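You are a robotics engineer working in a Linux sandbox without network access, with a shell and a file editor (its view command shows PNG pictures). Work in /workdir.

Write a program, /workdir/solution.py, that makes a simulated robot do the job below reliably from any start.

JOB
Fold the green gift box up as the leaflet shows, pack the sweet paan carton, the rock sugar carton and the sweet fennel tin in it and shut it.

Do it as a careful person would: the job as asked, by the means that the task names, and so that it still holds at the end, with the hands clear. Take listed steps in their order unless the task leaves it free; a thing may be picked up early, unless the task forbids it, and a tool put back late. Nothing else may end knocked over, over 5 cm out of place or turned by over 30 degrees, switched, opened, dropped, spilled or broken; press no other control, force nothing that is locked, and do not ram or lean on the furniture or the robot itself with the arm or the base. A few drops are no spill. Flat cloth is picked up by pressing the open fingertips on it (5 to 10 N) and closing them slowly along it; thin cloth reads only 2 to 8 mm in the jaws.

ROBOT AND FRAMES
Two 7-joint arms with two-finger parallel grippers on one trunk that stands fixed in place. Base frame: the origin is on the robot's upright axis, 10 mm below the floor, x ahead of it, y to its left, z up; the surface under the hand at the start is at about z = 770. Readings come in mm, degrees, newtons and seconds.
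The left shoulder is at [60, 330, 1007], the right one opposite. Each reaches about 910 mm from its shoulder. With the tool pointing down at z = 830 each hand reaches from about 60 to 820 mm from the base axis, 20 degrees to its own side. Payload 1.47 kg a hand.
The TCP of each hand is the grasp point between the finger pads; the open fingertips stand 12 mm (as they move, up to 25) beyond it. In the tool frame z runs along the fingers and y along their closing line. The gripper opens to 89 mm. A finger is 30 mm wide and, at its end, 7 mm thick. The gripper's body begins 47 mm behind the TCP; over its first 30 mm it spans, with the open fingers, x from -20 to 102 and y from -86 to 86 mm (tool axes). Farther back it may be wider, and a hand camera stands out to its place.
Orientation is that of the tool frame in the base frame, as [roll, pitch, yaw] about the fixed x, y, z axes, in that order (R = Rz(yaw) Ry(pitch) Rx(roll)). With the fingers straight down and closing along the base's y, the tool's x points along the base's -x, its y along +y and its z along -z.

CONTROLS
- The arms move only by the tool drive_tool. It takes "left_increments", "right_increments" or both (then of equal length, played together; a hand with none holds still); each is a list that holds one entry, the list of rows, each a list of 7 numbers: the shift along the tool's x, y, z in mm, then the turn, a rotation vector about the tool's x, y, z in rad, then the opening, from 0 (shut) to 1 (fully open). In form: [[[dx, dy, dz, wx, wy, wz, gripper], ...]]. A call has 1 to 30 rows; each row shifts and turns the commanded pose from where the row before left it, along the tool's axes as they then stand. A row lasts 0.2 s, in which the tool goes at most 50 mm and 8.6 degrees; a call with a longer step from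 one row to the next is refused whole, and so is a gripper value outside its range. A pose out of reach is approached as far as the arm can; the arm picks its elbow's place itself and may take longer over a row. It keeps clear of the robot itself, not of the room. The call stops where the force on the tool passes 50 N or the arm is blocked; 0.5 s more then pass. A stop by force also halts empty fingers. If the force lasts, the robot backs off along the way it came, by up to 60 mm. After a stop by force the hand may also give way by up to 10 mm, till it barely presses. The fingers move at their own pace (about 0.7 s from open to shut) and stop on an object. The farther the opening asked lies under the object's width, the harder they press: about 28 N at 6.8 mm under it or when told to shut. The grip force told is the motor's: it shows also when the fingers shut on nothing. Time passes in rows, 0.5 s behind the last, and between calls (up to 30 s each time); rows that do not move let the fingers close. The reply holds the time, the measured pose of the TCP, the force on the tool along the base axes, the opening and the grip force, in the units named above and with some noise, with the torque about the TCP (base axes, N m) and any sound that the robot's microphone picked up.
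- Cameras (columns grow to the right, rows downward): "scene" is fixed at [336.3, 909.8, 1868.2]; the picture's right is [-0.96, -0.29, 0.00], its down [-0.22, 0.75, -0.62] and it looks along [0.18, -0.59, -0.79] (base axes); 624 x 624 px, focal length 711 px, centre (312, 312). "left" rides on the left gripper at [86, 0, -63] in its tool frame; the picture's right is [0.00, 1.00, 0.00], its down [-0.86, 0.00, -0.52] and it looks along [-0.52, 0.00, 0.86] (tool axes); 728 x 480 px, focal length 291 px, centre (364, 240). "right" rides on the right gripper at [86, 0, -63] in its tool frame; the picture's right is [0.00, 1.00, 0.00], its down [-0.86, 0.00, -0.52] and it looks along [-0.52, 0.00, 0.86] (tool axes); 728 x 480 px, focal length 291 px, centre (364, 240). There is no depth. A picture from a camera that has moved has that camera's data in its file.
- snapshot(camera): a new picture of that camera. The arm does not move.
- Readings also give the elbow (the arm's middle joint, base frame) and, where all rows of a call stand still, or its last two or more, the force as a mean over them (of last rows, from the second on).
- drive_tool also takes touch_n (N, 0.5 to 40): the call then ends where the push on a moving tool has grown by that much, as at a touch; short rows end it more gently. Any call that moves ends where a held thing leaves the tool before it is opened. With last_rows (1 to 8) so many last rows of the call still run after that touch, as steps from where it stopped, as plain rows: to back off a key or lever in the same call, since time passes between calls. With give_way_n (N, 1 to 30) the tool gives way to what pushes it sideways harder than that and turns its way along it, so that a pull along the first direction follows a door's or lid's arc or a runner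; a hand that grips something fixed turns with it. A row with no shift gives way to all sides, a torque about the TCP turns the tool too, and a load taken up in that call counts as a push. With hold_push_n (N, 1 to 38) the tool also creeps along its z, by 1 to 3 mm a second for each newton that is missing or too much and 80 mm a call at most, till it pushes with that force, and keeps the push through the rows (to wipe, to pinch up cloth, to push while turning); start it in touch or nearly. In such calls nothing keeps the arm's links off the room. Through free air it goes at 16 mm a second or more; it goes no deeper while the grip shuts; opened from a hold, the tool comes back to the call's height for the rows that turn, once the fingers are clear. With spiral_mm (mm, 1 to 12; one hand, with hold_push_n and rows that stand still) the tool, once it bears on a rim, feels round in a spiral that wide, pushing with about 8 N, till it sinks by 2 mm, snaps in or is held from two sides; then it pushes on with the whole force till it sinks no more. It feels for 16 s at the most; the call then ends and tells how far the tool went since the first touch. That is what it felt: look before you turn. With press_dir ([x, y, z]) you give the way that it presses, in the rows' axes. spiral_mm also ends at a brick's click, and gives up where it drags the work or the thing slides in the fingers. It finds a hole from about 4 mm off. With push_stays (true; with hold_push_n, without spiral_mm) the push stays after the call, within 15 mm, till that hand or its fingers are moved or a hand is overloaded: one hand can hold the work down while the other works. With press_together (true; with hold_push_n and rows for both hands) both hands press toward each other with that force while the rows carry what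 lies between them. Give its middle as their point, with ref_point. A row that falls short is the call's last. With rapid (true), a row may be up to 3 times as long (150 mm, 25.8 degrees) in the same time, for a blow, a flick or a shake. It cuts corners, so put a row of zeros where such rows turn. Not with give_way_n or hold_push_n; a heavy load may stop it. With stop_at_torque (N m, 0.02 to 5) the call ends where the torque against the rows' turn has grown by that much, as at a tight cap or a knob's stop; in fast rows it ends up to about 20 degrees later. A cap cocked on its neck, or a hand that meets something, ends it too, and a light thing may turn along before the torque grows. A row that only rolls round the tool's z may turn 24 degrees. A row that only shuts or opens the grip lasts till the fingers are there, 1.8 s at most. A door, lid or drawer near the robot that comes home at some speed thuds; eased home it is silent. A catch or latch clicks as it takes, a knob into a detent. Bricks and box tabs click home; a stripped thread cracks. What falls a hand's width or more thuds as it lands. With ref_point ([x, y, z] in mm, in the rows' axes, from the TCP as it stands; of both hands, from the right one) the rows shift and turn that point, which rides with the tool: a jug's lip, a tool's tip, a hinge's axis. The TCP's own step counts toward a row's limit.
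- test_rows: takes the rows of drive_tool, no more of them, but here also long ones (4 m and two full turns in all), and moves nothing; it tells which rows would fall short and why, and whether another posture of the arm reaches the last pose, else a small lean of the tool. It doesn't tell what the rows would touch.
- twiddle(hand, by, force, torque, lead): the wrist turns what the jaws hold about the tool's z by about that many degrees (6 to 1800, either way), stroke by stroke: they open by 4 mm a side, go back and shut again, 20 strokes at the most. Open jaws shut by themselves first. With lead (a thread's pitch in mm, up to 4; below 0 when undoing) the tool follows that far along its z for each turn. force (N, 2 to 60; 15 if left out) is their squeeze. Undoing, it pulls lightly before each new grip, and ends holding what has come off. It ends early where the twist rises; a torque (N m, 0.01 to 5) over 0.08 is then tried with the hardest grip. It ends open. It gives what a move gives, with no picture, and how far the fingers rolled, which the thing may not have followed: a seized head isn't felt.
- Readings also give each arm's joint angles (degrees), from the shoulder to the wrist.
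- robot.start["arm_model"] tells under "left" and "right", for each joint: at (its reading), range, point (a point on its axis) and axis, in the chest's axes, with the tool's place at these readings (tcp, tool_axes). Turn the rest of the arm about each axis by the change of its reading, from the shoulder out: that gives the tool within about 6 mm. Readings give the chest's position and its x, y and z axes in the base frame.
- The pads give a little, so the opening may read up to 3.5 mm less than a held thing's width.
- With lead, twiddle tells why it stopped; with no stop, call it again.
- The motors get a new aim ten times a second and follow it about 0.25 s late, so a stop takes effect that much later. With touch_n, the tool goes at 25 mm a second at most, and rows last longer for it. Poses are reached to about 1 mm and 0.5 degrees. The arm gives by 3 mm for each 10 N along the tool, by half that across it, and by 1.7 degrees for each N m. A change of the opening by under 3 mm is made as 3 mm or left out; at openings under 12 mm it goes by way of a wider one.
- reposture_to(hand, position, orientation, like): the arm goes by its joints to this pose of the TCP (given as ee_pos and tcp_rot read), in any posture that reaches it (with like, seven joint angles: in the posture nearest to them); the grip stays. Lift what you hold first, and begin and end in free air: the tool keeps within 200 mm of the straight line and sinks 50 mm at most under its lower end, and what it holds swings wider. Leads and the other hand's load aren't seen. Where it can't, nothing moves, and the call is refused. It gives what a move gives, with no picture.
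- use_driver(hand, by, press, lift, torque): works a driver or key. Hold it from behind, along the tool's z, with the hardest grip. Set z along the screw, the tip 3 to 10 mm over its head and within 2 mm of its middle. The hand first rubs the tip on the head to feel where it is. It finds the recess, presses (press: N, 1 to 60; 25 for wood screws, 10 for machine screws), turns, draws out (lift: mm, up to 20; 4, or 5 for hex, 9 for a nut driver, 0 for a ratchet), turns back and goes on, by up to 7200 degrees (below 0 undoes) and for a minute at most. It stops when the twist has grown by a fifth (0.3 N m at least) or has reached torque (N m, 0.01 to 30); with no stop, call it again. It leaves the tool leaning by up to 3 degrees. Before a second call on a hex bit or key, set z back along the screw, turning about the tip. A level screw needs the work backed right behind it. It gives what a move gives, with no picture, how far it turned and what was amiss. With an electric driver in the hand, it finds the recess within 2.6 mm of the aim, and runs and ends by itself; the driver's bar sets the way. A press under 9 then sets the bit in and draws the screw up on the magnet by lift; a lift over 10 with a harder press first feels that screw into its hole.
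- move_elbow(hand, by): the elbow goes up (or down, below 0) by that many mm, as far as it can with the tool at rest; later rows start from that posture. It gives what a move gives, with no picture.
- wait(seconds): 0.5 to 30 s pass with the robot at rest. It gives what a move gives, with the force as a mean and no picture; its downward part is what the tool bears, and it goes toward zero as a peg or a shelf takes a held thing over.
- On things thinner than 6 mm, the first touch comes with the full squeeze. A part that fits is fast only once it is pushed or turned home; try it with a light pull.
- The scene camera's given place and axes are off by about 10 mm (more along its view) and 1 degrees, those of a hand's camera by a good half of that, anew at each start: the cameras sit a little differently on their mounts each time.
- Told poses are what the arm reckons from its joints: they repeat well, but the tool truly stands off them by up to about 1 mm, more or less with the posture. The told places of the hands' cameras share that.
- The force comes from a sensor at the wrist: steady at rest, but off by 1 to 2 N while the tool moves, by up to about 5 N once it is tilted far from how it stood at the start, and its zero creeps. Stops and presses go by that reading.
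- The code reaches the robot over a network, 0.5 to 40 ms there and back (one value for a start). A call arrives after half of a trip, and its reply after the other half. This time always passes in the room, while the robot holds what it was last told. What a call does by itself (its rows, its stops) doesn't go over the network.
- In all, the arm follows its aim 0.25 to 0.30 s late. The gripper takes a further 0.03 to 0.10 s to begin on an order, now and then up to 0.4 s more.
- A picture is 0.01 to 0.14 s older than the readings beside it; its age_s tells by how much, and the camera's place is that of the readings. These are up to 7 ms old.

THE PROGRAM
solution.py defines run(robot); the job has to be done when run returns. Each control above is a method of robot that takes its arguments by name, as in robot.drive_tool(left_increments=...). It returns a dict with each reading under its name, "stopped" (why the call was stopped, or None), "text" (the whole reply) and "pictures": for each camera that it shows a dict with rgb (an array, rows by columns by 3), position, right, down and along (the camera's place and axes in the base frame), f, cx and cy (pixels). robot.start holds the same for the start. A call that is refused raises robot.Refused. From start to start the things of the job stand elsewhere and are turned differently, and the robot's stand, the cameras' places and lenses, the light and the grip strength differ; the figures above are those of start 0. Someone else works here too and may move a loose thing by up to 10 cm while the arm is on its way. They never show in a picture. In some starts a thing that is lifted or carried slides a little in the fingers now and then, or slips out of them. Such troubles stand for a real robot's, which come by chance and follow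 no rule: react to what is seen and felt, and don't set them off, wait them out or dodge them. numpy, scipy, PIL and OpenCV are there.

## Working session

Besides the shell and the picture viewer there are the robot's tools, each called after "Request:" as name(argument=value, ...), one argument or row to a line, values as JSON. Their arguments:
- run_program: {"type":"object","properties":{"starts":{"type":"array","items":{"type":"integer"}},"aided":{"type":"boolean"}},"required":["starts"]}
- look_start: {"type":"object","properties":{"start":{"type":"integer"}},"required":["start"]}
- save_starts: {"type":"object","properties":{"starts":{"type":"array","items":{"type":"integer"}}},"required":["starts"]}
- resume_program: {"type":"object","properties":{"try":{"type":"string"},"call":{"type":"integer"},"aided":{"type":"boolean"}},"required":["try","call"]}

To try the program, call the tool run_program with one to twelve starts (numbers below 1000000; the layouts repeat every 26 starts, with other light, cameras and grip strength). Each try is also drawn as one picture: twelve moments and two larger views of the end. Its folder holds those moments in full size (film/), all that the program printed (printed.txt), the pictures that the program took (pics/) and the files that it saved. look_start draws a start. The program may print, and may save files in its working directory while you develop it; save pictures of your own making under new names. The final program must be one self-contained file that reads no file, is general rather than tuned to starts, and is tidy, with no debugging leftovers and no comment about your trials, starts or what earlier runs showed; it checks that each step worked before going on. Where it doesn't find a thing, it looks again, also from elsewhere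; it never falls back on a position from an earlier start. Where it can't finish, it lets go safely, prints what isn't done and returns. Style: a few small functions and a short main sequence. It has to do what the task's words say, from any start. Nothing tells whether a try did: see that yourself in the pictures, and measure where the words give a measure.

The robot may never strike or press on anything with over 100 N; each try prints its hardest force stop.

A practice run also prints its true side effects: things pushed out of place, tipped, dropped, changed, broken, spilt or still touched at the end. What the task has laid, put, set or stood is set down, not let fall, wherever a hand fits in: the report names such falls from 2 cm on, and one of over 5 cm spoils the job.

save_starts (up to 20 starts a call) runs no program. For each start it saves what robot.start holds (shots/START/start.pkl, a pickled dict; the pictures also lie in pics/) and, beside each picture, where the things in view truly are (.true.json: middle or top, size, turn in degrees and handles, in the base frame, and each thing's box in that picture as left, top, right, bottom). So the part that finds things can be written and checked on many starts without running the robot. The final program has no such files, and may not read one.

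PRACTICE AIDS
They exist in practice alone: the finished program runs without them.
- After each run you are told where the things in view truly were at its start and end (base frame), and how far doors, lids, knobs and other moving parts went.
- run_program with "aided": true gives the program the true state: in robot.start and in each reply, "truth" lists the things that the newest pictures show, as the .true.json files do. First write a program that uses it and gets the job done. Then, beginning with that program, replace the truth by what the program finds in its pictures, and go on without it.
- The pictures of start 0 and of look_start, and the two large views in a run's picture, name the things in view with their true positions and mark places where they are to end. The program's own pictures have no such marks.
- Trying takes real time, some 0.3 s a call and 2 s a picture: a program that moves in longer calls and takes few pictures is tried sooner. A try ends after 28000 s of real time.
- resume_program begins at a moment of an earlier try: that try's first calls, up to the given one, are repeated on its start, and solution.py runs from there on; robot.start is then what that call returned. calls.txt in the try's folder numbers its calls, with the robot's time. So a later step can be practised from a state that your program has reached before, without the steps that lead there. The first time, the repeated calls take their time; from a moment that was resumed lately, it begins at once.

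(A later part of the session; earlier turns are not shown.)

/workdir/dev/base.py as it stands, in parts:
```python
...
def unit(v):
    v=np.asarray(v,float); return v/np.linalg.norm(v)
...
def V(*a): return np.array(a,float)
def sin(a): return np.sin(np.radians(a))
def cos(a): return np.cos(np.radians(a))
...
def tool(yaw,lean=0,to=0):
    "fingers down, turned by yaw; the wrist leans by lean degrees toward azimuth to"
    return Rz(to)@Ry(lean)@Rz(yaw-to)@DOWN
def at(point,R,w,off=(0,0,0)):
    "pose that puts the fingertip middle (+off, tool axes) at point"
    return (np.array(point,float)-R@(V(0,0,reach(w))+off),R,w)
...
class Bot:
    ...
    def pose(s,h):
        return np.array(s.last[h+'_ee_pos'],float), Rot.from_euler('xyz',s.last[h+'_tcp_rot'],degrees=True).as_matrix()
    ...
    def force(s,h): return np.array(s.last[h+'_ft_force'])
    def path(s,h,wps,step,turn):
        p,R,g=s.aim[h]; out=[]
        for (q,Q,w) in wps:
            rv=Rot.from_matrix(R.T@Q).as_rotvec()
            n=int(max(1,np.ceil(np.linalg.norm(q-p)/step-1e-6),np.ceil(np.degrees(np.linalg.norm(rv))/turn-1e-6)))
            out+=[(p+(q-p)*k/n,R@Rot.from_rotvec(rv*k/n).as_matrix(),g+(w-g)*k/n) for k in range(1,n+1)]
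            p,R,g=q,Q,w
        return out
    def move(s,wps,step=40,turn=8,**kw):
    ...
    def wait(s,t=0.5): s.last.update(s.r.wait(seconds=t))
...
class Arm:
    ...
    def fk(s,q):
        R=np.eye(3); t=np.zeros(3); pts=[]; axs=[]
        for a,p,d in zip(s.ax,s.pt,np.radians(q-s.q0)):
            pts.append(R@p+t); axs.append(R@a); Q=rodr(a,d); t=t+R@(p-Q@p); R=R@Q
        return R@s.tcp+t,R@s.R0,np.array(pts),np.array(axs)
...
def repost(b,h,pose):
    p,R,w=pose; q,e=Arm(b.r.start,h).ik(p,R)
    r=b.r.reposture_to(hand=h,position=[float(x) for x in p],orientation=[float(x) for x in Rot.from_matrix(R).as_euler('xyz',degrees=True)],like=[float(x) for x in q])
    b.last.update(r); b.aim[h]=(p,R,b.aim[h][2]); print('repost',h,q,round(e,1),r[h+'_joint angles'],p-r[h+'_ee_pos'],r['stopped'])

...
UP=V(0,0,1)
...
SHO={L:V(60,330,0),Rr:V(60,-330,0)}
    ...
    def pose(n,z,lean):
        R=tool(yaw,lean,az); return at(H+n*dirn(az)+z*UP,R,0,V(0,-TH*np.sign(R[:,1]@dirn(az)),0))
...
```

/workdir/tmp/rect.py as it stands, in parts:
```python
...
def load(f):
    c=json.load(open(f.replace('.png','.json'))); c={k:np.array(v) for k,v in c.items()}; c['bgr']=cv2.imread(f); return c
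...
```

```bash
cd /workdir && head -c 7000 runs/014_start22/printed.txt; ls start0/pics shots/22 shots/22/pics
```

```text
repost left [  1.7  11.4  -0.  107.8  -0.   60.8   1.8] 0.0 [3.3, 11.4, -1.8, 107.9, 0.7, 60.7, 1.0] [ 0.3 -0.3  0.7] None
repost right [30.2 27.5  0.  84.8  0.  67.7 30.2] 0.0 [29.9, 27.3, 0.3, 85.1, 0.1, 67.4, 30.2] [-0.3  0.   0.2] None
Z 764.8415085361677
19s pin [581.8 164.5 767.6] r[581.6 164.3 766.5] F[-6.1 -6.1 24.4] w0.0 [583, 174, 765] y-94 t0
22s down l[592.4 314.4 765.1] F[ 0.  -0.2  0.2] w0.0 [583, 174, 765] y-94 t0
23s edge l[591.8 309.3 765.2] F[ 0.2  6.5 -0.1] w0.0 [583, 174, 765] y-94 t0
25s lift15 l[591.9 308.  774.3] F[ 1.4  6.2 -1.6] w0.0 [583, 174, 765] y-94 t0 Lside:12
26s lift30 l[591.4 298.6 786.6] F[-0.3 -0.1  0.3] w0.0 [583, 174, 765] y-94 t0
28s lift50 l[590.3 288.8 796.9] F[-0.2  0.1  0.2] w0.0 [583, 174, 765] y-94 t0
30s rest l[592.6 313.1 769.6] F[-0.3  0.   0.5] w0.0 [583, 174, 765] y-94 t0
34s 90 l[589.5 262.3 801.8] F[ 0.1 -0.1  0.4] w0.0 [584, 174, 765] y-94 t0
37s top l[586.9 234.3 791.1] F[0.1 0.  0.5] w0.0 [584, 175, 765] y-94 t0
40s free l[592.6 311.2 833.5] F[ 0.  -0.2  0.3] w0.0 r[582.9 165.4 766.4] F[-4.6 -4.5 24.4] w0.0 [584, 175, 765] y-94 t0
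41s ear0 l[464.  303.2 787.2] F[-0.1 -0.1  0.5] w0.0 [584, 175, 765] y-94 t0
46s ear1 l[487.9 229.7 786.5] F[ 0.1 -0.1  0.4] w0.0 [584, 175, 765] y-94 t0
47s ear2 l[497.4 256.2 786.2] F[ 0.  -0.3  0.6] w58.0 [584, 175, 765] y-94 t0
49s ear3 l[533.4 256.2 786. ] F[-0.1  0.1  0.1] w39.5 [584, 175, 765] y-94 t0
50s ear4 l[546.7 256.6 786.8] F[ 0.1 -0.1  0.4] w19.9 [584, 175, 765] y-94 t0
53s ear5 l[493.9 258.2 840.1] F[ 0.1 -0.3  0.6] w57.7 [584, 175, 765] y-94 t0
56s ear0 l[720.5 285.3 786.5] F[0.1 0.  0.3] w0.0 [584, 175, 765] y-94 t0
60s ear1 l[686.8 214.4 787.5] F[0.  0.1 0.6] w0.0 [584, 175, 765] y-94 t0
61s ear2 l[681.3 243.  786.9] F[0.  0.1 0.5] w58.0 [584, 175, 765] y-94 t0
64s ear3 l[645.4 247.6 787.3] F[ 0.3 -0.1  0.3] w40.0 [584, 175, 765] y-94 t0
65s ear4 l[633.  253.2 786.9] F[ 0.2 -0.1  0.4] w14.0 [584, 175, 765] y-94 t0
68s ear5 l[685.9 244.5 840.2] F[0.2 0.1 0.5] w58.0 [584, 175, 765] y-94 t0
   unhold off [ 4.8  3.7 22.1]
79s pin [582.4 181.2 769.1] l[582.4 181.1 767.9] F[-5.2  2.2 24.5] w0.0 [581, 172, 765] y-94 t0
82s down r[571.   31.1 765.1] F[ 0.1  0.2 -0.2] w0.0 [581, 172, 765] y-94 t0
84s edge r[572.5  40.7 766.5] F[-0.1 -1.7  3.1] w0.0 [581, 172, 765] y-94 t0
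85s lift15 r[571.9  43.1 776.8] F[ 0.2  0.5 -0.4] w0.0 [581, 172, 765] y-94 t0
87s lift30 r[572.5  46.6 785.6] F[-0.2 -0.1 -0.6] w0.0 [581, 172, 765] y-94 t0
88s lift50 r[572.9  55.9 797.4] F[ 0.1  0.  -0.4] w0.0 [581, 172, 765] y-94 t0
91s rest r[571.9  31.7 770.3] F[0.2 0.  0. ] w0.0 [581, 172, 765] y-94 t0
94s 90 r[574.9  83.  801.6] F[ 0.   0.1 -0.6] w0.0 [581, 172, 765] y-94 t0
98s top r[577.5 110.5 790.7] F[ 0.5  0.3 -0.6] w0.0 [581, 172, 765] y-94 t0
121s free r[571.5  34.3 834.1] F[ 0.1  0.1 -0.6] w0.0 l[583.2 181.  767.8] F[-4.3  0.9 24.8] w0.0 [582, 172, 765] y-94 t0
123s ear0 r[701.7  43.2 787.8] F[0.2 0.3 0.2] w0.0 [582, 172, 765] y-94 t0
   !! ['right hand out of reach, approached as far as the arm can: row 5 (row 5: the arm is stretched; short by 6.0 mm and 0.0 degrees)']
124s ear1 r[699.7  60.3 787.1] F[ 0.2  0.3 -0.6] w0.0 [582, 172, 765] y-94 t0
126s ear2 r[666.8  92.  786.8] F[ 0.1  0.  -0.5] w57.7 [582, 172, 765] y-94 t0
128s ear3 r[631.5  91.4 786.8] F[ 0.   0.2 -0.5] w39.5 [582, 172, 765] y-94 t0
130s ear4 r[618.1  91.6 786.5] F[ 0.2  0.4 -0.5] w19.9 [582, 172, 765] y-94 t0
133s ear5 r[671.1  89.8 839.7] F[-0.3  0.1 -0.6] w57.7 [582, 172, 765] y-94 t0
136s ear0 r[444.8  63.2 786.2] F[-0.1  0.  -0.2] w0.0 [582, 172, 765] y-94 t0
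140s ear1 r[478.5 133.4 786.3] F[ 0.   0.6 -0.3] w0.0 [582, 172, 765] y-94 t0
142s ear2 r[483.7 105.6 786.3] F[-0.1  0.3 -0.3] w58.0 [582, 172, 765] y-94 t0
144s ear3 r[520.  100.1 787.1] F[-0.3  0.5 -0.2] w40.0 [582, 172, 765] y-94 t0
145s ear4 r[532.8  95.6 787.3] F[ 0.   0.  -0.4] w13.7 [582, 172, 765] y-94 t0
148s ear5 r[478.8 104.5 839.6] F[ 0.   0.1 -0.7] w58.5 [582, 172, 765] y-94 t0
   unhold off [ 5.1 -0.3 16. ]
154s end [579, 172, 765] y-94 t0
shots/22:
pics
start.pkl

shots/22/pics:
000_left.json
000_left.png
000_left.true.json
000_right.json
000_right.png
000_right.true.json
000_scene.json
000_scene.png
000_scene.true.json

start0/pics:
000_left.json
000_left.png
000_right.json
000_right.png
000_scene.json
000_scene.png
```

View /workdir/start0/pics/000_scene.png

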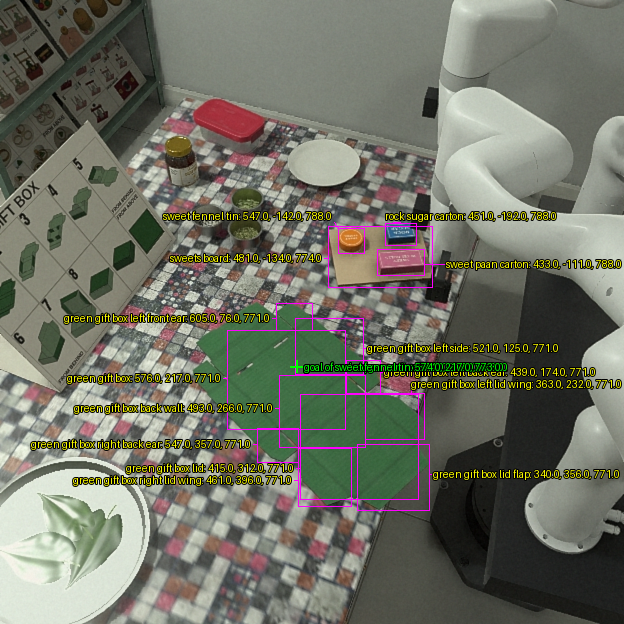

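```bash
cd /workdir && cat shots/22/pics/000_scene.true.json | head -c 5000; echo; cat tmp/rect.py tmp/mont.py tmp/top.py; cat dev/t6.py dev/t7.py
```

```text
{"time_s": 0.0, "things": [{"name": "green gift box", "centre": [582.0, 174.0, 765.0], "size": [163.0, 143.0, 3.0], "yaw": -94.0, "tilt": 0, "foot_top_z": [764.0, 767.0], "box": [236, 365, 362, 450]}, {"name": "sweet paan carton", "centre": [621.0, -170.0, 782.0], "size": [90.0, 46.0, 21.0], "yaw": -107.0, "tilt": 0, "foot_top_z": [772.0, 793.0], "box": [338, 278, 384, 311]}, {"name": "green gift box inside", "top": [584.0, 173.0, 767.0], "size": [136.0, 106.0], "yaw": -94.0}, {"name": "rock sugar carton", "centre": [547.0, -132.0, 782.0], "size": [58.0, 42.0, 20.0], "yaw": -107.0, "tilt": 0, "foot_top_z": [772.0, 792.0], "box": [371, 298, 407, 326]}, {"name": "sweet fennel tin", "centre": [525.0, -238.0, 782.0], "size": [54.0, 54.0, 20.0], "yaw": -107.0, "tilt": 0, "foot_top_z": [772.0, 792.0], "box": [405, 278, 431, 300]}, {"name": "green gift box inner wall", "centre": [431.0, 184.0, 765.0], "handles": [[415.0, 185.0, 765.0]], "moves": "turns", "axis": [0.07, 1.0, 0.0], "pivot": [455.0, 182.0, 765.0], "now": 0.0, "shut_open": [90.0, 0.0], "box": [347, 402, 417, 471]}, {"name": "green gift box wall top", "centre": [458.0, 182.0, 765.0], "moves": "turns", "axis": [0.07, 1.0, 0.0], "pivot": [462.0, 182.0, 765.0], "now": -0.0, "shut_open": [90.0, 0.0], "box": [343, 401, 391, 461]}, {"name": "green gift box front wall", "centre": [486.0, 180.0, 765.0], "moves": "turns", "axis": [0.07, 1.0, 0.0], "pivot": [511.0, 178.0, 765.0], "now": -0.0, "shut_open": [90.0, 0.0], "box": [314, 390, 389, 461]}, {"name": "sweets board", "centre": [573.0, -192.0, 768.0], "size": [200.0, 160.0, 8.0], "yaw": -107.0, "tilt": 0, "foot_top_z":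 [764.0, 772.0], "box": [325, 274, 448, 337]}, {"name": "green gift box left front ear", "centre": [492.0, 286.0, 765.0], "handles": [[469.0, 277.0, 765.0]], "moves": "turns", "axis": [0.07, 1.0, 0.0], "pivot": [521.0, 285.0, 765.0], "now": -0.0, "shut_open": [90.0, 0.0], "box": [296, 449, 346, 478]}, {"name": "green gift box right front ear", "centre": [478.0, 74.0, 765.0], "handles": [[455.0, 80.0, 765.0]], "moves": "turns", "axis": [0.07, 1.0, 0.0], "pivot": [507.0, 72.0, 765.0], "now": -0.0, "shut_open": [90.0, 0.0], "box": [361, 375, 402, 401]}, {"name": "green gift box left side", "centre": [589.0, 279.0, 765.0], "moves": "turns", "axis": [1.0, -0.07, 0.0], "pivot": [588.0, 255.0, 765.0], "now": -0.0, "shut_open": [90.0, 0.0], "box": [220, 419, 312, 469]}, {"name": "green gift box right side", "centre": [575.0, 68.0, 765.0], "moves": "turns", "axis": [-1.0, 0.07, 0.0], "pivot": [577.0, 92.0, 765.0], "now": -0.0, "shut_open": [90.0, 0.0], "box": [292, 352, 373, 390]}, {"name": "green gift box back wall", "centre": [678.0, 167.0, 765.0], "moves": "turns", "axis": [-0.07, -1.0, 0.0], "pivot": [653.0, 169.0, 765.0], "now": -0.0, "shut_open": [90.0, 0.0], "box": [212, 357, 290, 418]}, {"name": "green gift box left back ear", "centre": [685.0, 273.0, 765.0], "handles": [[705.0, 262.0, 765.0]], "moves": "turns", "axis": [-0.07, -1.0, 0.0], "pivot": [657.0, 275.0, 765.0], "now": 0.0, "shut_open": [90.0, 0.0], "box": [196, 409, 237, 436]}, {"name": "green gift box right back ear", "centre": [670.0, 61.0, 765.0], "handles": [[692.0, 64.0, 765.0]], "moves": "turns", "axis": [-0.07, -1.0, 0.0], "pivot": [643.0, 62.0, 765.0], "now": 0.0, "shut_open": [90.0, 0.0], "box": [266, 346, 305, 366]}]}
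import json,cv2,numpy as np
def load(f):
    c=json.load(open(f.replace('.png','.json'))); c={k:np.array(v) for k,v in c.items()}; c['bgr']=cv2.imread(f); return c
def proj(c,P):
    d=P-c['position']; z=d@c['along']; return np.stack([c['cx']+c['f']*(d@c['right'])/z, c['cy']+c['f']*(d@c['down'])/z],-1)
def rect(c,C,yaw,z,s=3,xr=(-160,160),yr=(-200,320)):
    xs=np.arange(xr[0],xr[1],1/s); ys=np.arange(yr[1],yr[0],-1/s); X,Y=np.meshgrid(xs,ys); a=np.radians(yaw)
    P=np.stack([C[0]+X*np.cos(a)-Y*np.sin(a),C[1]+X*np.sin(a)+Y*np.cos(a),X*0+z],-1)
    uv=proj(c,P).astype(np.float32)-0.5
    return cv2.remap(c['bgr'],uv[...,0],uv[...,1],cv2.INTER_CUBIC)
if __name__=='__main__':
    ims=[]
    for f in ['018','022']:
        im=rect(load(f'runs/004_start0/pics/{f}_left.png'),[575.7,216.8],59.4,773)
        ims.append(im)
    a=rect(load(f'runs/004_start0/pics/035_left.png'),[575.7,216.8],59.4,773); ims[1][:600]=a[:600]
    for im in ims:
        for x in range(-160,160,20):
            for y in range(-200,320,20):
                cv2.circle(im,((x+160)*3,(320-y)*3),1+(x%100==0 and y%100==0)*2,(0,255,255),-1)
    cv2.imwrite('tmp/m.jpg',np.hstack(ims))
import sys, cv2, numpy as np
out=sys.argv[1]; cols=int(sys.argv[2]); sc=float(sys.argv[3]); fs=sys.argv[4:]
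ims=[]
for f in fs:
    im=cv2.imread(f); im=cv2.resize(im,None,fx=sc,fy=sc,interpolation=cv2.INTER_AREA if sc<1 else cv2.INTER_CUBIC)
    cv2.putText(im,'/'.join(f.split('/')[-3:]).replace('pics/',''),(4,14),0,0.45,(0,255,255),1); ims.append(im)
H=max(i.shape[0] for i in ims); W=max(i.shape[1] for i in ims)
rows=(len(ims)+cols-1)//cols
M=np.zeros((rows*H,cols*W,3),np.uint8)
for k,im in enumerate(ims):
    M[k//cols*H:k//cols*H+im.shape[0],k%cols*W:k%cols*W+im.shape[1]]=im
cv2.imwrite(out,M)
import sys; sys.path.insert(0,'tmp')
from rect import *
ims=[]
for s in range(26):
    T={t['name']:t for t in json.load(open(f'shots/{s}/pics/000_scene.true.json'))['things']}
    z=T['green gift box']['centre'][2]
    o=None
    for cam in ('scene','left'):
        im=rect(load(f'shots/{s}/pics/000_{cam}.png'),[0,0],-90,z,s=0.3,xr=(-850,450),yr=(200,1000))
        o=im if o is None else np.where(o.sum(2,keepdims=True)>0,o,im)
    for x in range(200,1000,100):
        for y in range(-400,850,100):
            cv2.circle(o,(int((850-y)*.3),int((1000-x)*.3)),3 if (x,y)==(500,0) else 1,(0,255,255),-1)
    cv2.putText(o,str(s),(4,20),0,0.7,(0,255,255),2); ims.append(o)
ims+=[ims[0]*0]*4
cv2.imwrite('tmp/m.jpg',np.vstack([np.hstack(ims[i:i+5]) for i in range(0,30,5)]))
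def run(robot):
    b=Bot(robot)
    t=b.thing('green gift box'); yaw=t['yaw']; C=V(*t['centre'][:2],757.8); B=Rz(yaw)
    P=lambda *a: C+B@V(*a)
    RH=tool(-170,15,-80)
    repost(b,L,at(P(-140,0,100),tool(90),FULL))
    repost(b,Rr,at(P(30,-130,150),RH,0)); b.go(Rr,at(P(50,-10,15),RH,0))
    b.shift(Rr,V(0,0,-25),step=2,touch_n=3); hold(b,Rr,25); b.show('hold',Rr)
    w=70; RL=tool(yaw+90,4,yaw+180); sg=np.sign(RL[:,1]@B@V(-1,0,0)); off=V(0,sg*w/2,0)
    C[:2]=b.thing('green gift box')['centre'][:2]
    b.go(L,at(P(-134,0,25),RL,w,off),at(P(-134,0,10),RL,w,off)); b.go(L,at(P(-134,0,0),RL,w,off),step=2); b.show('down',L)
    for i in range(14):
        b.shift(L,B@V(1,0,0)); b.show('edge',L)
        if b.force(L)[0]<-10: break
    e=B.T@(b.aim[L][0]+RL@(V(0,0,reach(w))+off)-C); print(e); r=-81.5-e[0]
    for a in (2,4,8,12,16,20,25,30,35,40,45):
        b.go(L,at(P(-81.5-r*cos(a),0,r*sin(a)),tool(yaw+90,4+a*0.3,yaw+180),w,off),step=2); b.show(f'a{a}',L)
    b.shift(L,B@V(-30,0,0),step=5); b.show('free',L); b.wait(5); b.show('free',L)
    b.snap(L); b.snap('scene')
def run(robot):
    b=Bot(robot)
    t=b.thing('green gift box'); yaw=t['yaw']; C=V(*t['centre'][:2],757.8); B=Rz(yaw)
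    P=lambda *a: C+B@V(*a)
    w=70; RL=tool(yaw+90,35,yaw+180); sg=np.sign(RL[:,1]@B@V(-1,0,0)); off=V(0,sg*w/2,0)
    b.go(L,at(P(-140,0,25),RL,w,off),at(P(-140,0,10),RL,w,off)); b.go(L,at(P(-136,0,4.3),RL,w,off),step=2); b.show('down',L)
    def on(a,r): return P(-81.5-r*cos(a)-1.5*sin(a),0,1.5+r*sin(a)-1.5*cos(a))
    b.go(L,*[at(on(a,42),RL,w,off) for a in range(7,46,3)],step=2); b.show(f'45',L)
    b.go(L,*[at(on(a,42),RL,w,off) for a in range(46,66,3)],step=2); b.show(f'65',L)
    b.shift(L,B@V(-20,0,0),step=5); b.show('free',L)
    b.shift(L,B@V(-20,0,40)); b.show('free',L)
    RL=tool(yaw+180,15,yaw+180); off=V(-15*np.sign(RL[:,0]@B@V(-1,0,0)),0,0); print(off)
    b.go(L,at(P(-160,0,60),RL,0),at(P(-140,0,12),RL,0,off))
    b.snap(L);b.snap('scene')
    for A in (80,95,110,125,140,155,170):
        C[:2]=b.thing('green gift box')['centre'][:2]
        b.go(L,*[at(on(a,38),RL,0,off) for a in range(A-55,A+1,5)],step=4); b.show(f'{A}',L)
        b.go(L,*[at(on(a,38),RL,0,off) for a in range(A,A-70,-5)],step=4); b.show(f'   free',L)
    b.wait(20); b.show('   free',L)
    b.snap(L); b.snap('scene')
```

```bash
cd /workdir && sed -i 's/    cv2.putText(o,str(s)/    cv2.circle(o,(int((850+330)*.3),int((1000-60)*.3)),int(800*.3),(255,0,0),1); cv2.putText(o,str(s)/' tmp/top.py && python3 tmp/top.py && python3 - <<'E'
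import json,numpy as np
for s in range(26):
    T={}
    for c in ('scene','left','right'):
        T.update({t['name']:t for t in json.load(open(f'shots/{s}/pics/000_{c}.true.json'))['things']})
    b=T['green gift box']; d=T.get('sweets board')
    a=np.radians(d['yaw']); ey=abs(100*np.sin(a))+abs(80*np.cos(a))
    print(s,b['centre'][:2],b['yaw'],'board',d['centre'][:2],'maxy',round(d['centre'][1]+ey))
E
```

```text
0 [576.0, 217.0] 59.0 board [481.0, -134.0] maxy -21
1 [549.0, 304.0] -68.0 board [603.0, -68.0] maxy 27
2 [552.0, 244.0] -177.0 board [488.0, -195.0] maxy -67Traceback (most recent call last):
  File "<stdin>", line 7, in <module>
TypeError: 'NoneType' object is not subscriptable
```

View /workdir/tmp/m.jpg

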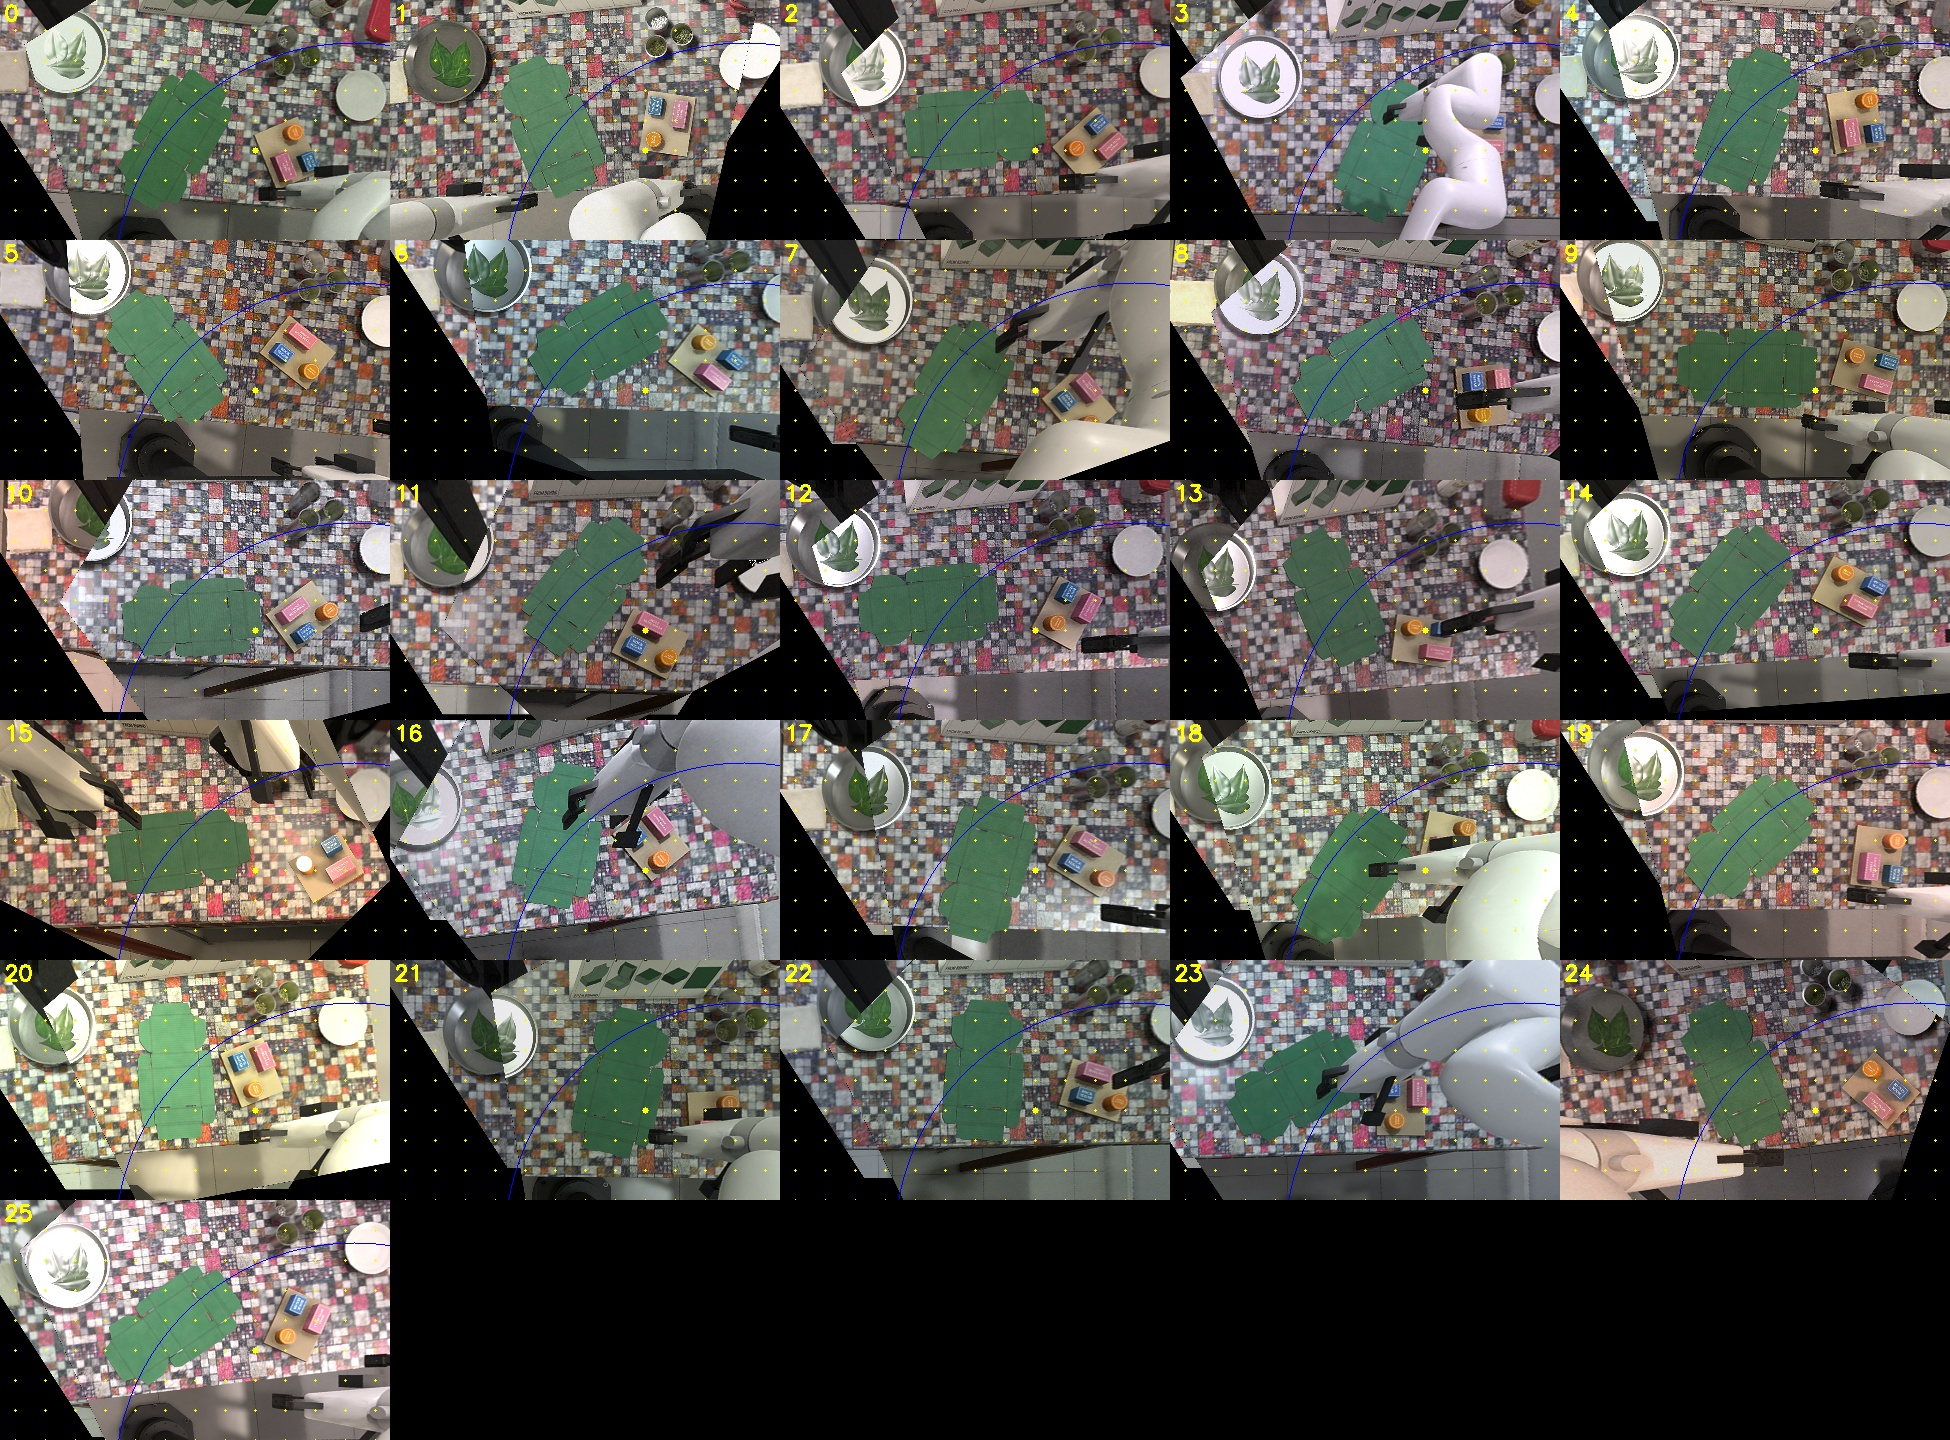

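```bash
cd /workdir && ls runs/003_start0/pics | head -40; cat dev/t1.py | head -40
```

```text
000_left.json
000_left.png
000_right.json
000_right.png
000_scene.json
000_scene.png
002_left.json
002_left.png
004_left.json
004_left.png
007_left.json
007_left.png
008_scene.json
008_scene.png
def run(robot):
    b=Bot(robot)
    print([k for k in dir(robot) if not k.startswith('_')])
    r=b.go('left',([700,150,1050],Ry(-35)@DOWN,None))
    print(r['text']); print(r.keys(), r['pictures'].keys())
    b.snap('left')
    r=b.go('left',([800,80,1000],Ry(-35)@DOWN,None));print(r['text'])
    b.snap('left')
    r=b.go('left',([800,220,1000],Ry(-35)@DOWN,None));print(r['text'])
    b.snap('left')
    print(b.last['text'])
    b.snap('scene')
```

```bash
cd /workdir && python3 tmp/mont.py tmp/m.jpg 2 1.3 runs/003_start0/pics/004_left.png runs/003_start0/pics/007_left.png
```

```text
(no output)
```

View /workdir/tmp/m.jpg

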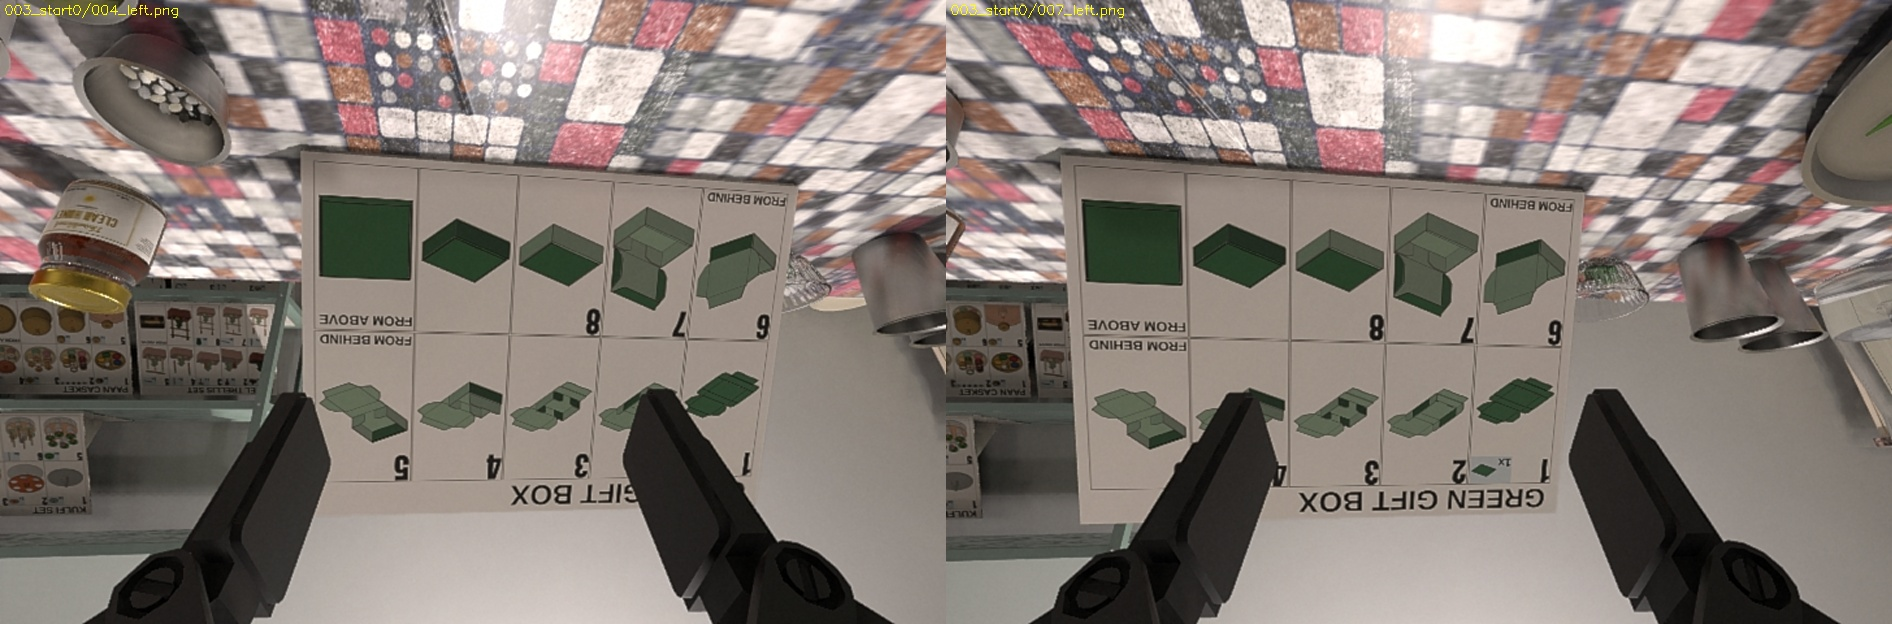

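```bash
cd /workdir && cat > dev/t10.py <<'E'
def run(robot):
    b=Bot(robot); Z=764.8; D=[]
    def log(h): D.append((h,b.aim[h],{k:v for k,v in b.last.items() if k.startswith(h)}))
    repost(b,L,at(V(500,340,900),tool(180),0)); repost(b,Rr,at(V(480,-20,900),tool(180),0))
    for PL,RL,PR,RR in ((V(480,360,Z),tool(180),V(470,-30,Z),tool(180)),(V(680,380,Z),tool(200,15,90),V(620,-10,Z),tool(90,25,-90))):
        P={L:(PL,RL),Rr:(PR,RR)}
        for d in ((0,0,80),(0,0,8),(0,0,-3),(0,0,-8),(0,0,-12),(0,0,-12),(-4,0,-12),(-8,0,-12),(-4,4,-12),(-4,-4,-12),(-4,-8,-12),(-4,0,-16),(-2,0,-5),(0,0,8),(0,0,80)):
            b.move({h:[at(p+d,R,0)] for h,(p,R) in P.items()},step=30 if d[2]>0 else 4)
            for h in P: log(h)
            print(d,*[f"{b.pose(h)[0]-b.aim[h][0]} F{b.force(h)}" for h in P])
            if d==(-4,0,-16):
                b.wait(5); print(d,*[f"{b.pose(h)[0]-b.aim[h][0]} F{b.force(h)}" for h in P])
    pickle.dump((D,{k:v for k,v in robot.start.items() if k!='pictures'}),open('D.pkl','wb'))
E
cat dev/base.py dev/t10.py > solution.py
```

```text
(no output)
```

Request:
run_program(
  starts=[22],
)

```text
start 22: the program ran to its end; ended at 50 s after 34 calls; force stops 0; side effects: none; picture: runs/015_start22/film.png
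truly, at the start (base frame, mm): green gift box middle [582.0, 174.0, 765.0], turned -94.0 degrees; sweet paan carton middle [621.0, -170.0, 782.0], turned -107.0 degrees; green gift box inside top [584.0, 173.0, 767.0], turned -94.0 degrees; rock sugar carton middle [547.0, -132.0, 782.0], turned -107.0 degrees; sweet fennel tin middle [525.0, -238.0, 782.0], turned -107.0 degrees; green gift box inner wall middle [431.0, 184.0, 765.0], turned to 0.0 degrees (shut 90.0, open 0.0); green gift box wall top middle [458.0, 182.0, 765.0], turned to -0.0 degrees (shut 90.0, open 0.0); green gift box front wall middle [486.0, 180.0, 765.0], turned to -0.0 degrees (shut 90.0, open 0.0); sweets board middle [573.0, -192.0, 768.0], turned -107.0 degrees; green gift box left front ear middle [492.0, 286.0, 765.0], turned to -0.0 degrees (shut 90.0, open 0.0); green gift box right front ear middle [478.0, 74.0, 765.0], turned to -0.0 degrees (shut 90.0, open 0.0); green gift box left side middle [589.0, 279.0, 765.0], turned to -0.0 degrees (shut 90.0, open 0.0); green gift box right side middle [575.0, 68.0, 765.0], turned to -0.0 degrees (shut 90.0, open 0.0); green gift box back wall middle [678.0, 167.0, 765.0], turned to -0.0 degrees (shut 90.0, open 0.0); green gift box left back ear middle [685.0, 273.0, 765.0], turned to 0.0 degrees (shut 90.0, open 0.0); green gift box right back ear middle [670.0, 61.0, 765.0], turned to 0.0 degrees (shut 90.0, open 0.0)
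truly, at the end (base frame, mm): green gift box middle [582.0, 174.0, 765.0], turned -94.0 degrees; sweet paan carton middle [621.0, -170.0, 782.0], turned -107.0 degrees; green gift box inside top [584.0, 173.0, 767.0], turned -94.0 degrees; rock sugar carton middle [547.0, -132.0, 782.0], turned -107.0 degrees; sweet fennel tin middle [525.0, -238.0, 782.0], turned -107.0 degrees; green gift box right back ear middle [670.0, 61.0, 765.0], turned to 0.0 degrees (shut 90.0, open 0.0); green gift box right side middle [575.0, 68.0, 765.0], turned to -0.0 degrees (shut 90.0, open 0.0); green gift box left back ear middle [685.0, 273.0, 765.0], turned to 0.0 degrees (shut 90.0, open 0.0); green gift box left side middle [589.0, 279.0, 765.0], turned to -0.0 degrees (shut 90.0, open 0.0); green gift box left lid wing middle [778.0, 256.0, 765.0], turned to 0.0 degrees (shut 90.0, open 0.0); green gift box right lid wing middle [766.0, 66.0, 765.0], turned to 0.0 degrees (shut 90.0, open 0.0); green gift box right front ear middle [478.0, 74.0, 765.0], turned to -0.0 degrees (shut 90.0, open 0.0); sweets board middle [573.0, -192.0, 768.0], turned -107.0 degrees; fresh betel leaf middle [782.0, 548.0, 768.0], its own corners [[759.0, 491.0, 768.0], [816.0, 499.0, 768.0], [783.0, 614.0, 768.0], [780.0, 613.0, 768.0]], 100% lying open; green gift box back wall middle [678.0, 167.0, 765.0], turned to -0.0 degrees (shut 90.0, open 0.0); fresh betel leaf middle [858.0, 512.0, 768.0], its own corners [[819.0, 550.0, 769.0], [806.0, 500.0, 769.0], [864.0, 486.0, 769.0], [876.0, 534.0, 768.0]], 100% lying open
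truly, parts that move: green gift box inner wall turns from 90 (shut) to 0 (open) degrees: 0 at the start, 0 to 0 on the way, 0 at the end; green gift box wall top turns from 90 (shut) to 0 (open) degrees: -0 at the start, -0 to -0 on the way, -0 at the end; green gift box front wall turns from 90 (shut) to 0 (open) degrees: -0 at the start, -0 to -0 on the way, -0 at the end; green gift box left front ear turns from 90 (shut) to 0 (open) degrees: -0 at the start, -0 to -0 on the way, -0 at the end; green gift box right front ear turns from 90 (shut) to 0 (open) degrees: -0 at the start, -0 to -0 on the way, -0 at the end; green gift box left side turns from 90 (shut) to 0 (open) degrees: -0 at the start, -0 to -0 on the way, -0 at the end; green gift box right side turns from 90 (shut) to 0 (open) degrees: -0 at the start, -0 to -0 on the way, -0 at the end; green gift box back wall turns from 90 (shut) to 0 (open) degrees: -0 at the start, -0 to -0 on the way, -0 at the end
0.1 -0.1  0.3] [-0.1  0.4  0.2] F[0.4 0.2 0.1]
(0, 0, -3) [ 0.4 -0.1  2.6] F[-2.8  0.1  6.6] [0.4 0.3 1.8] F[0.6 0.1 2.4]
(0, 0, -8) [ 0.4 -0.1  7.6] F[-6.2  0.6 17.1] [0.4 0.3 6.7] F[-2.2 -2.7 13. ]
(0, 0, -12) [ 0.4 -0.1 11.5] F[-10.3   0.6  26. ] [ 0.4  0.3 10.7] F[-5.2 -4.7 20.3]
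(0, 0, -12) [ 0.4 -0.1 11.5] F[-10.3   0.4  26.1] [ 0.4  0.3 10.7] F[-5.2 -4.8 20.3]
(-4, 0, -12) [ 4.3 -0.1 11.6] F[-3.  -0.3 22.5] [ 4.3  0.3 10.7] F[ 0.6 -4.4 18.1]
(-8, 0, -12) [ 8.1 -0.1 11.7] F[ 4.5 -0.2 19.2] [ 8.   0.1 10.9] F[ 7.6 -2.8 15.4]
(-4, 4, -12) [ 4.4 -4.  11.6] F[-4.1 -6.2 22.7] [ 4.3 -3.6 10.7] F[-1.4 -9.5 20.2]
(-4, -4, -12) [ 4.3  3.8 11.6] F[-3.4  7.  22.9] [ 4.1  4.1 10.8] F[ 2.7  2.2 15.6]
(-4, -8, -12) [ 4.4  7.6 11.6] F[-4.3 11.9 23.6] [ 4.1  8.  10.9] F[ 3.2  6.8 13.7]
(-4, 0, -16) [ 4.4 -0.2 15.5] F[-6.8 -0.6 31.4] [ 4.3  0.2 14.7] F[-1.7 -6.4 25.2]
(-4, 0, -16) [ 4.4 -0.2 15.5] F[-6.8 -0.6 31.2] [ 4.3  0.3 14.7] F[-2.1 -6.2 25.3]
(-2, 0, -5) [ 2.4 -0.2  4.6] F[-1.  -0.2  9.5] [2.3 0.3 3.8] F[ 1.8 -1.3  6.9]
(0, 0, 8) [-0.1 -0.1 -0.3] F[-0.1 -0.1  0.1] [-0.3  0.2 -0.5] F[ 0.3 -0.1  0. ]
(0, 0, 80) [ 0.   0.4 -0.1] F[-0.3  0.  -0.1] [ 0.   0.  -0.5] F[ 0.1  0.2 -0.3]
(0, 0, 80) [-0.2  0.5  0.2] F[-0.2 -0.1  0.2] [1.  0.2 0. ] F[ 0.3  0.1 -0.2]
(0, 0, 8) [ 0.5 -0.4  1.2] F[-0.1 -0.2  0.7] [0.6 1.1 0.3] F[0.1 0.2 0.4]
(0, 0, -3) [-0.1 -0.2  5.6] F[-4.5 -0.6  8. ] [0.6 0.4 7.9] F[-5.8 -2.8 11.5]
(0, 0, -8) [ 0.1 -0.2 10.5] F[-8.8 -0.9 15.5] [ 0.7  0.4 12.9] F[-7.8 -3.7 18.2]
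(0, 0, -12) [ 0.6 -0.1 14.4] F[-12.1  -1.3  21.6] [ 0.6  0.4 16.9] F[-10.6  -5.   23.9]
(0, 0, -12) [ 0.6 -0.1 14.4] F[-12.1  -1.4  21.7] [ 0.6  0.4 16.9] F[-10.8  -5.3  24. ]
(-4, 0, -12) [ 4.3 -0.1 14.3] F[-3.2 -1.3 18.3] [ 4.4  0.4 16.9] F[-4.7 -3.8 21.9]
(-8, 0, -12) [ 8.  -0.1 14.2] F[ 6.8 -0.9 13.9] [ 8.1  0.3 16.9] F[ 3.4 -0.8 18.7]
(-4, 4, -12) [ 4.2 -4.  14.3] F[-1.4 -3.8 17.6] [ 4.5 -3.4 16.9] F[-7.3 -8.1 23.6]
(-4, -4, -12) [ 4.2  3.8 14.3] F[-1.3  2.1 17.4] [ 4.3  4.2 16.9] F[-2.   2.  19.8]
(-4, -8, -12) [ 4.2  7.5 14.3] F[-1.3  5.9 16.8] [ 4.3  8.1 16.9] F[-0.3  5.9 19.1]
(-4, 0, -16) [ 4.2 -0.2 18.2] F[-6.2 -1.6 24.2] [ 4.4  0.4 20.9] F[-6.9 -4.8 27.2]
(-4, 0, -16) [ 4.2 -0.1 18.2] F[-6.3 -1.4 24.2] [ 4.4  0.4 20.9] F[-7.2 -4.7 27.5]
(-2, 0, -5) [ 2.5 -0.2  7.5] F[ 0.8 -0.1  8.6] [2.7 0.5 9.9] F[-3.9 -2.2 12.9]
(0, 0, 8) [-0.3  0.5 -0. ] F[-0.1 -0.1  0.5] [0.4 0.4 0. ] F[ 0.3  0.1 -0.5]
(0, 0, 80) [-0.8 -0.1 -0.6] F[ 0.  -0.1 -0.1] [ 0.1  0.2 -0.6] F[ 0.1  0.3 -0.5]
```

```bash
cd /workdir && cat > tmp/fitc.py <<'E'
import sys; sys.path.insert(0,'dev')
from base import *
from scipy.optimize import nnls
D,st=pickle.load(open('runs/015_start22/D.pkl','rb'))
A=[];Y=[];T=[]
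for h,aim,r in D:
    F=np.array(r[h+'_ft_force']); M=np.array(r[h+'_torque'])*1000
    if np.linalg.norm(F)<5: continue
    t,Q,pts,axs=Arm(st,h).fk(np.array(r[h+'_joint angles']))
    J=np.vstack([np.cross(axs,t-pts).T,axs.T]); tau=J.T@np.r_[F,M]
    R=Rot.from_euler('xyz',r[h+'_tcp_rot'],degrees=True).as_matrix()
    y=np.r_[r[h+'_ee_pos']-aim[0],Rot.from_matrix(R@aim[1].T).as_rotvec()]
    W=V(1,1,1,200,200,200)
    A.append(J*tau*W[:,None]); Y.append(y*W); T.append((h,F))
c,res=nnls(np.vstack(A),np.concatenate(Y)); np.set_printoptions(precision=2)
print('K Nm/rad',1/c/1000,'rms',res/np.sqrt(6*len(Y)))
for a,y,t in list(zip(A,Y,T))[::3]: print(t,y,y-a@c)
E
python3 tmp/fitc.py
```

```text
K Nm/rad [2184.27  485.01  448.79     inf     inf  201.21   21.65] rms 1.5214478932333513
('left', array([-2.8,  0.1,  6.6])) [ 0.4  -0.1   2.64  0.   -0.35  0.35] [-0.41 -0.21  0.81  0.08  0.42  0.25]
('left', array([-10.3,   0.6,  26. ])) [ 0.4  -0.1  11.54  0.   -0.7   0.35] [-2.47 -0.6   4.59  0.33  2.07  0.13]
('right', array([-5.2, -4.8, 20.3])) [ 0.4   0.3  10.74  0.   -0.35  0.  ] [-2.5  -1.1   2.07 -1.72  2.04  0.03]
('left', array([ 4.5, -0.2, 19.2])) [ 8.1  -0.1  11.74  0.   -3.14  0.35] [ 1.12 -0.05  3.19  0.06  2.95  0.17]
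('right', array([-1.4, -9.5, 20.2])) [ 4.3  -3.6  10.74 -1.05 -0.35 -0.7 ] [-1.45 -1.15  2.07 -2.33  2.39  0.4 ]
('left', array([-4.3, 11.9, 23.6])) [ 4.4   7.6  11.64  1.75 -1.39  1.4 ] [ 0.09  1.25  4.04  1.59  2.85 -0.11]
('right', array([-1.7, -6.4, 25.2])) [ 4.3   0.2  14.74  0.35 -0.7   0.  ] [-1.88 -0.4   2.86 -2.25  3.41  0.18]
('left', array([-4.5, -0.6,  8. ])) [-0.1  -0.2   5.57  0.54 -1.21 -0.25] [-1.14  0.15  0.58  0.7  -0.16 -0.12]
('right', array([-7.8, -3.7, 18.2])) [ 0.7   0.39 12.92  0.   -0.95  0.26] [-1.69 -2.47  0.56 -1.97  1.32  0.66]
('left', array([-12.1,  -1.4,  21.7])) [ 0.6  -0.1  14.37  0.68 -2.64 -0.23] [-2.27  0.67  0.84  1.05  0.19  0.03]
('right', array([-4.7, -3.8, 21.9])) [ 4.4   0.39 16.92  0.01 -2.53  0.22] [-1.26 -1.43  0.23 -2.21  2.19  0.96]
('left', array([-1.4, -3.8, 17.6])) [ 4.2  -4.   14.27  0.16 -5.41 -0.82] [-1.28 -0.96  0.37  0.33 -0.56  0.45]
('right', array([-2. ,  2. , 19.8])) [ 4.3   4.19 16.92  1.41 -3.47  0.46] [ 0.25 -1.08  0.23 -1.35  0.98  0.71]
('left', array([-6.2, -1.6, 24.2])) [ 4.2  -0.2  18.17  0.95 -5.51  0.17] [-1.97  0.15  0.38  0.68  0.03  0.09]
('right', array([-3.9, -2.2, 12.9])) [ 2.7   0.49  9.92 -0.35 -1.27  0.11] [-0.02 -1.05  0.44 -1.71  1.03  0.64]/workdir/tmp/fitc.py:16: RuntimeWarning: divide by zero encountered in divide
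  print('K Nm/rad',1/c/1000,'rms',res/np.sqrt(6*len(Y)))
```

```bash
cd /workdir && cat > tmp/fitc.py <<'E'
import sys; sys.path.insert(0,'dev')
from base import *
from scipy.optimize import nnls
D,st=pickle.load(open('runs/015_start22/D.pkl','rb'))
np.set_printoptions(precision=3)
for model in range(4):
  A=[];Y=[];T=[]
  for h,aim,r in D:
    F=np.array(r[h+'_ft_force']); M=np.array(r[h+'_torque'])*1000
    if np.linalg.norm(F)<5: continue
    t,Q,pts,axs=Arm(st,h).fk(np.array(r[h+'_joint angles']))
    J=np.cross(axs,t-pts).T/1000
    y=r[h+'_ee_pos']-aim[0]
    d=(t-SHO[h])/1000; j1=np.cross(UP,d); j2=np.cross(unit(j1),d)
    if model==0: a=J*(J.T@F)
    if model==1: a=np.c_[J*(J.T@F),F,Q[:,2]*(Q[:,2]@F)]
    if model==2: a=np.c_[j1*(j1@F),j2*(j2@F),F]
    if model==3: a=np.c_[j1*(j1@F),j2*(j2@F),F,Q[:,2]*(Q[:,2]@F),F-Q[:,2]*(Q[:,2]@F),J[:,3]*(J[:,3]@F)]
    A.append(a); Y.append(y); T.append((h,F))
  c,res=nnls(np.vstack(A),np.concatenate(Y)); print(model,c,'rms',res/np.sqrt(3*len(Y)))
E
python3 tmp/fitc.py
```

```text
0 [2.793e+00 2.128e+00 0.000e+00 0.000e+00 0.000e+00 5.112e+00 1.035e+08] rms 1.5597479757455108
1 [2.132 1.132 0.    0.759 0.    2.105 0.    0.228 0.035] rms 0.4976483079475174
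2 [0.875 0.    0.574] rms 3.790659211666979
3 [2.667 0.235 0.082 0.196 0.    2.774] rms 1.0675980528045423
```

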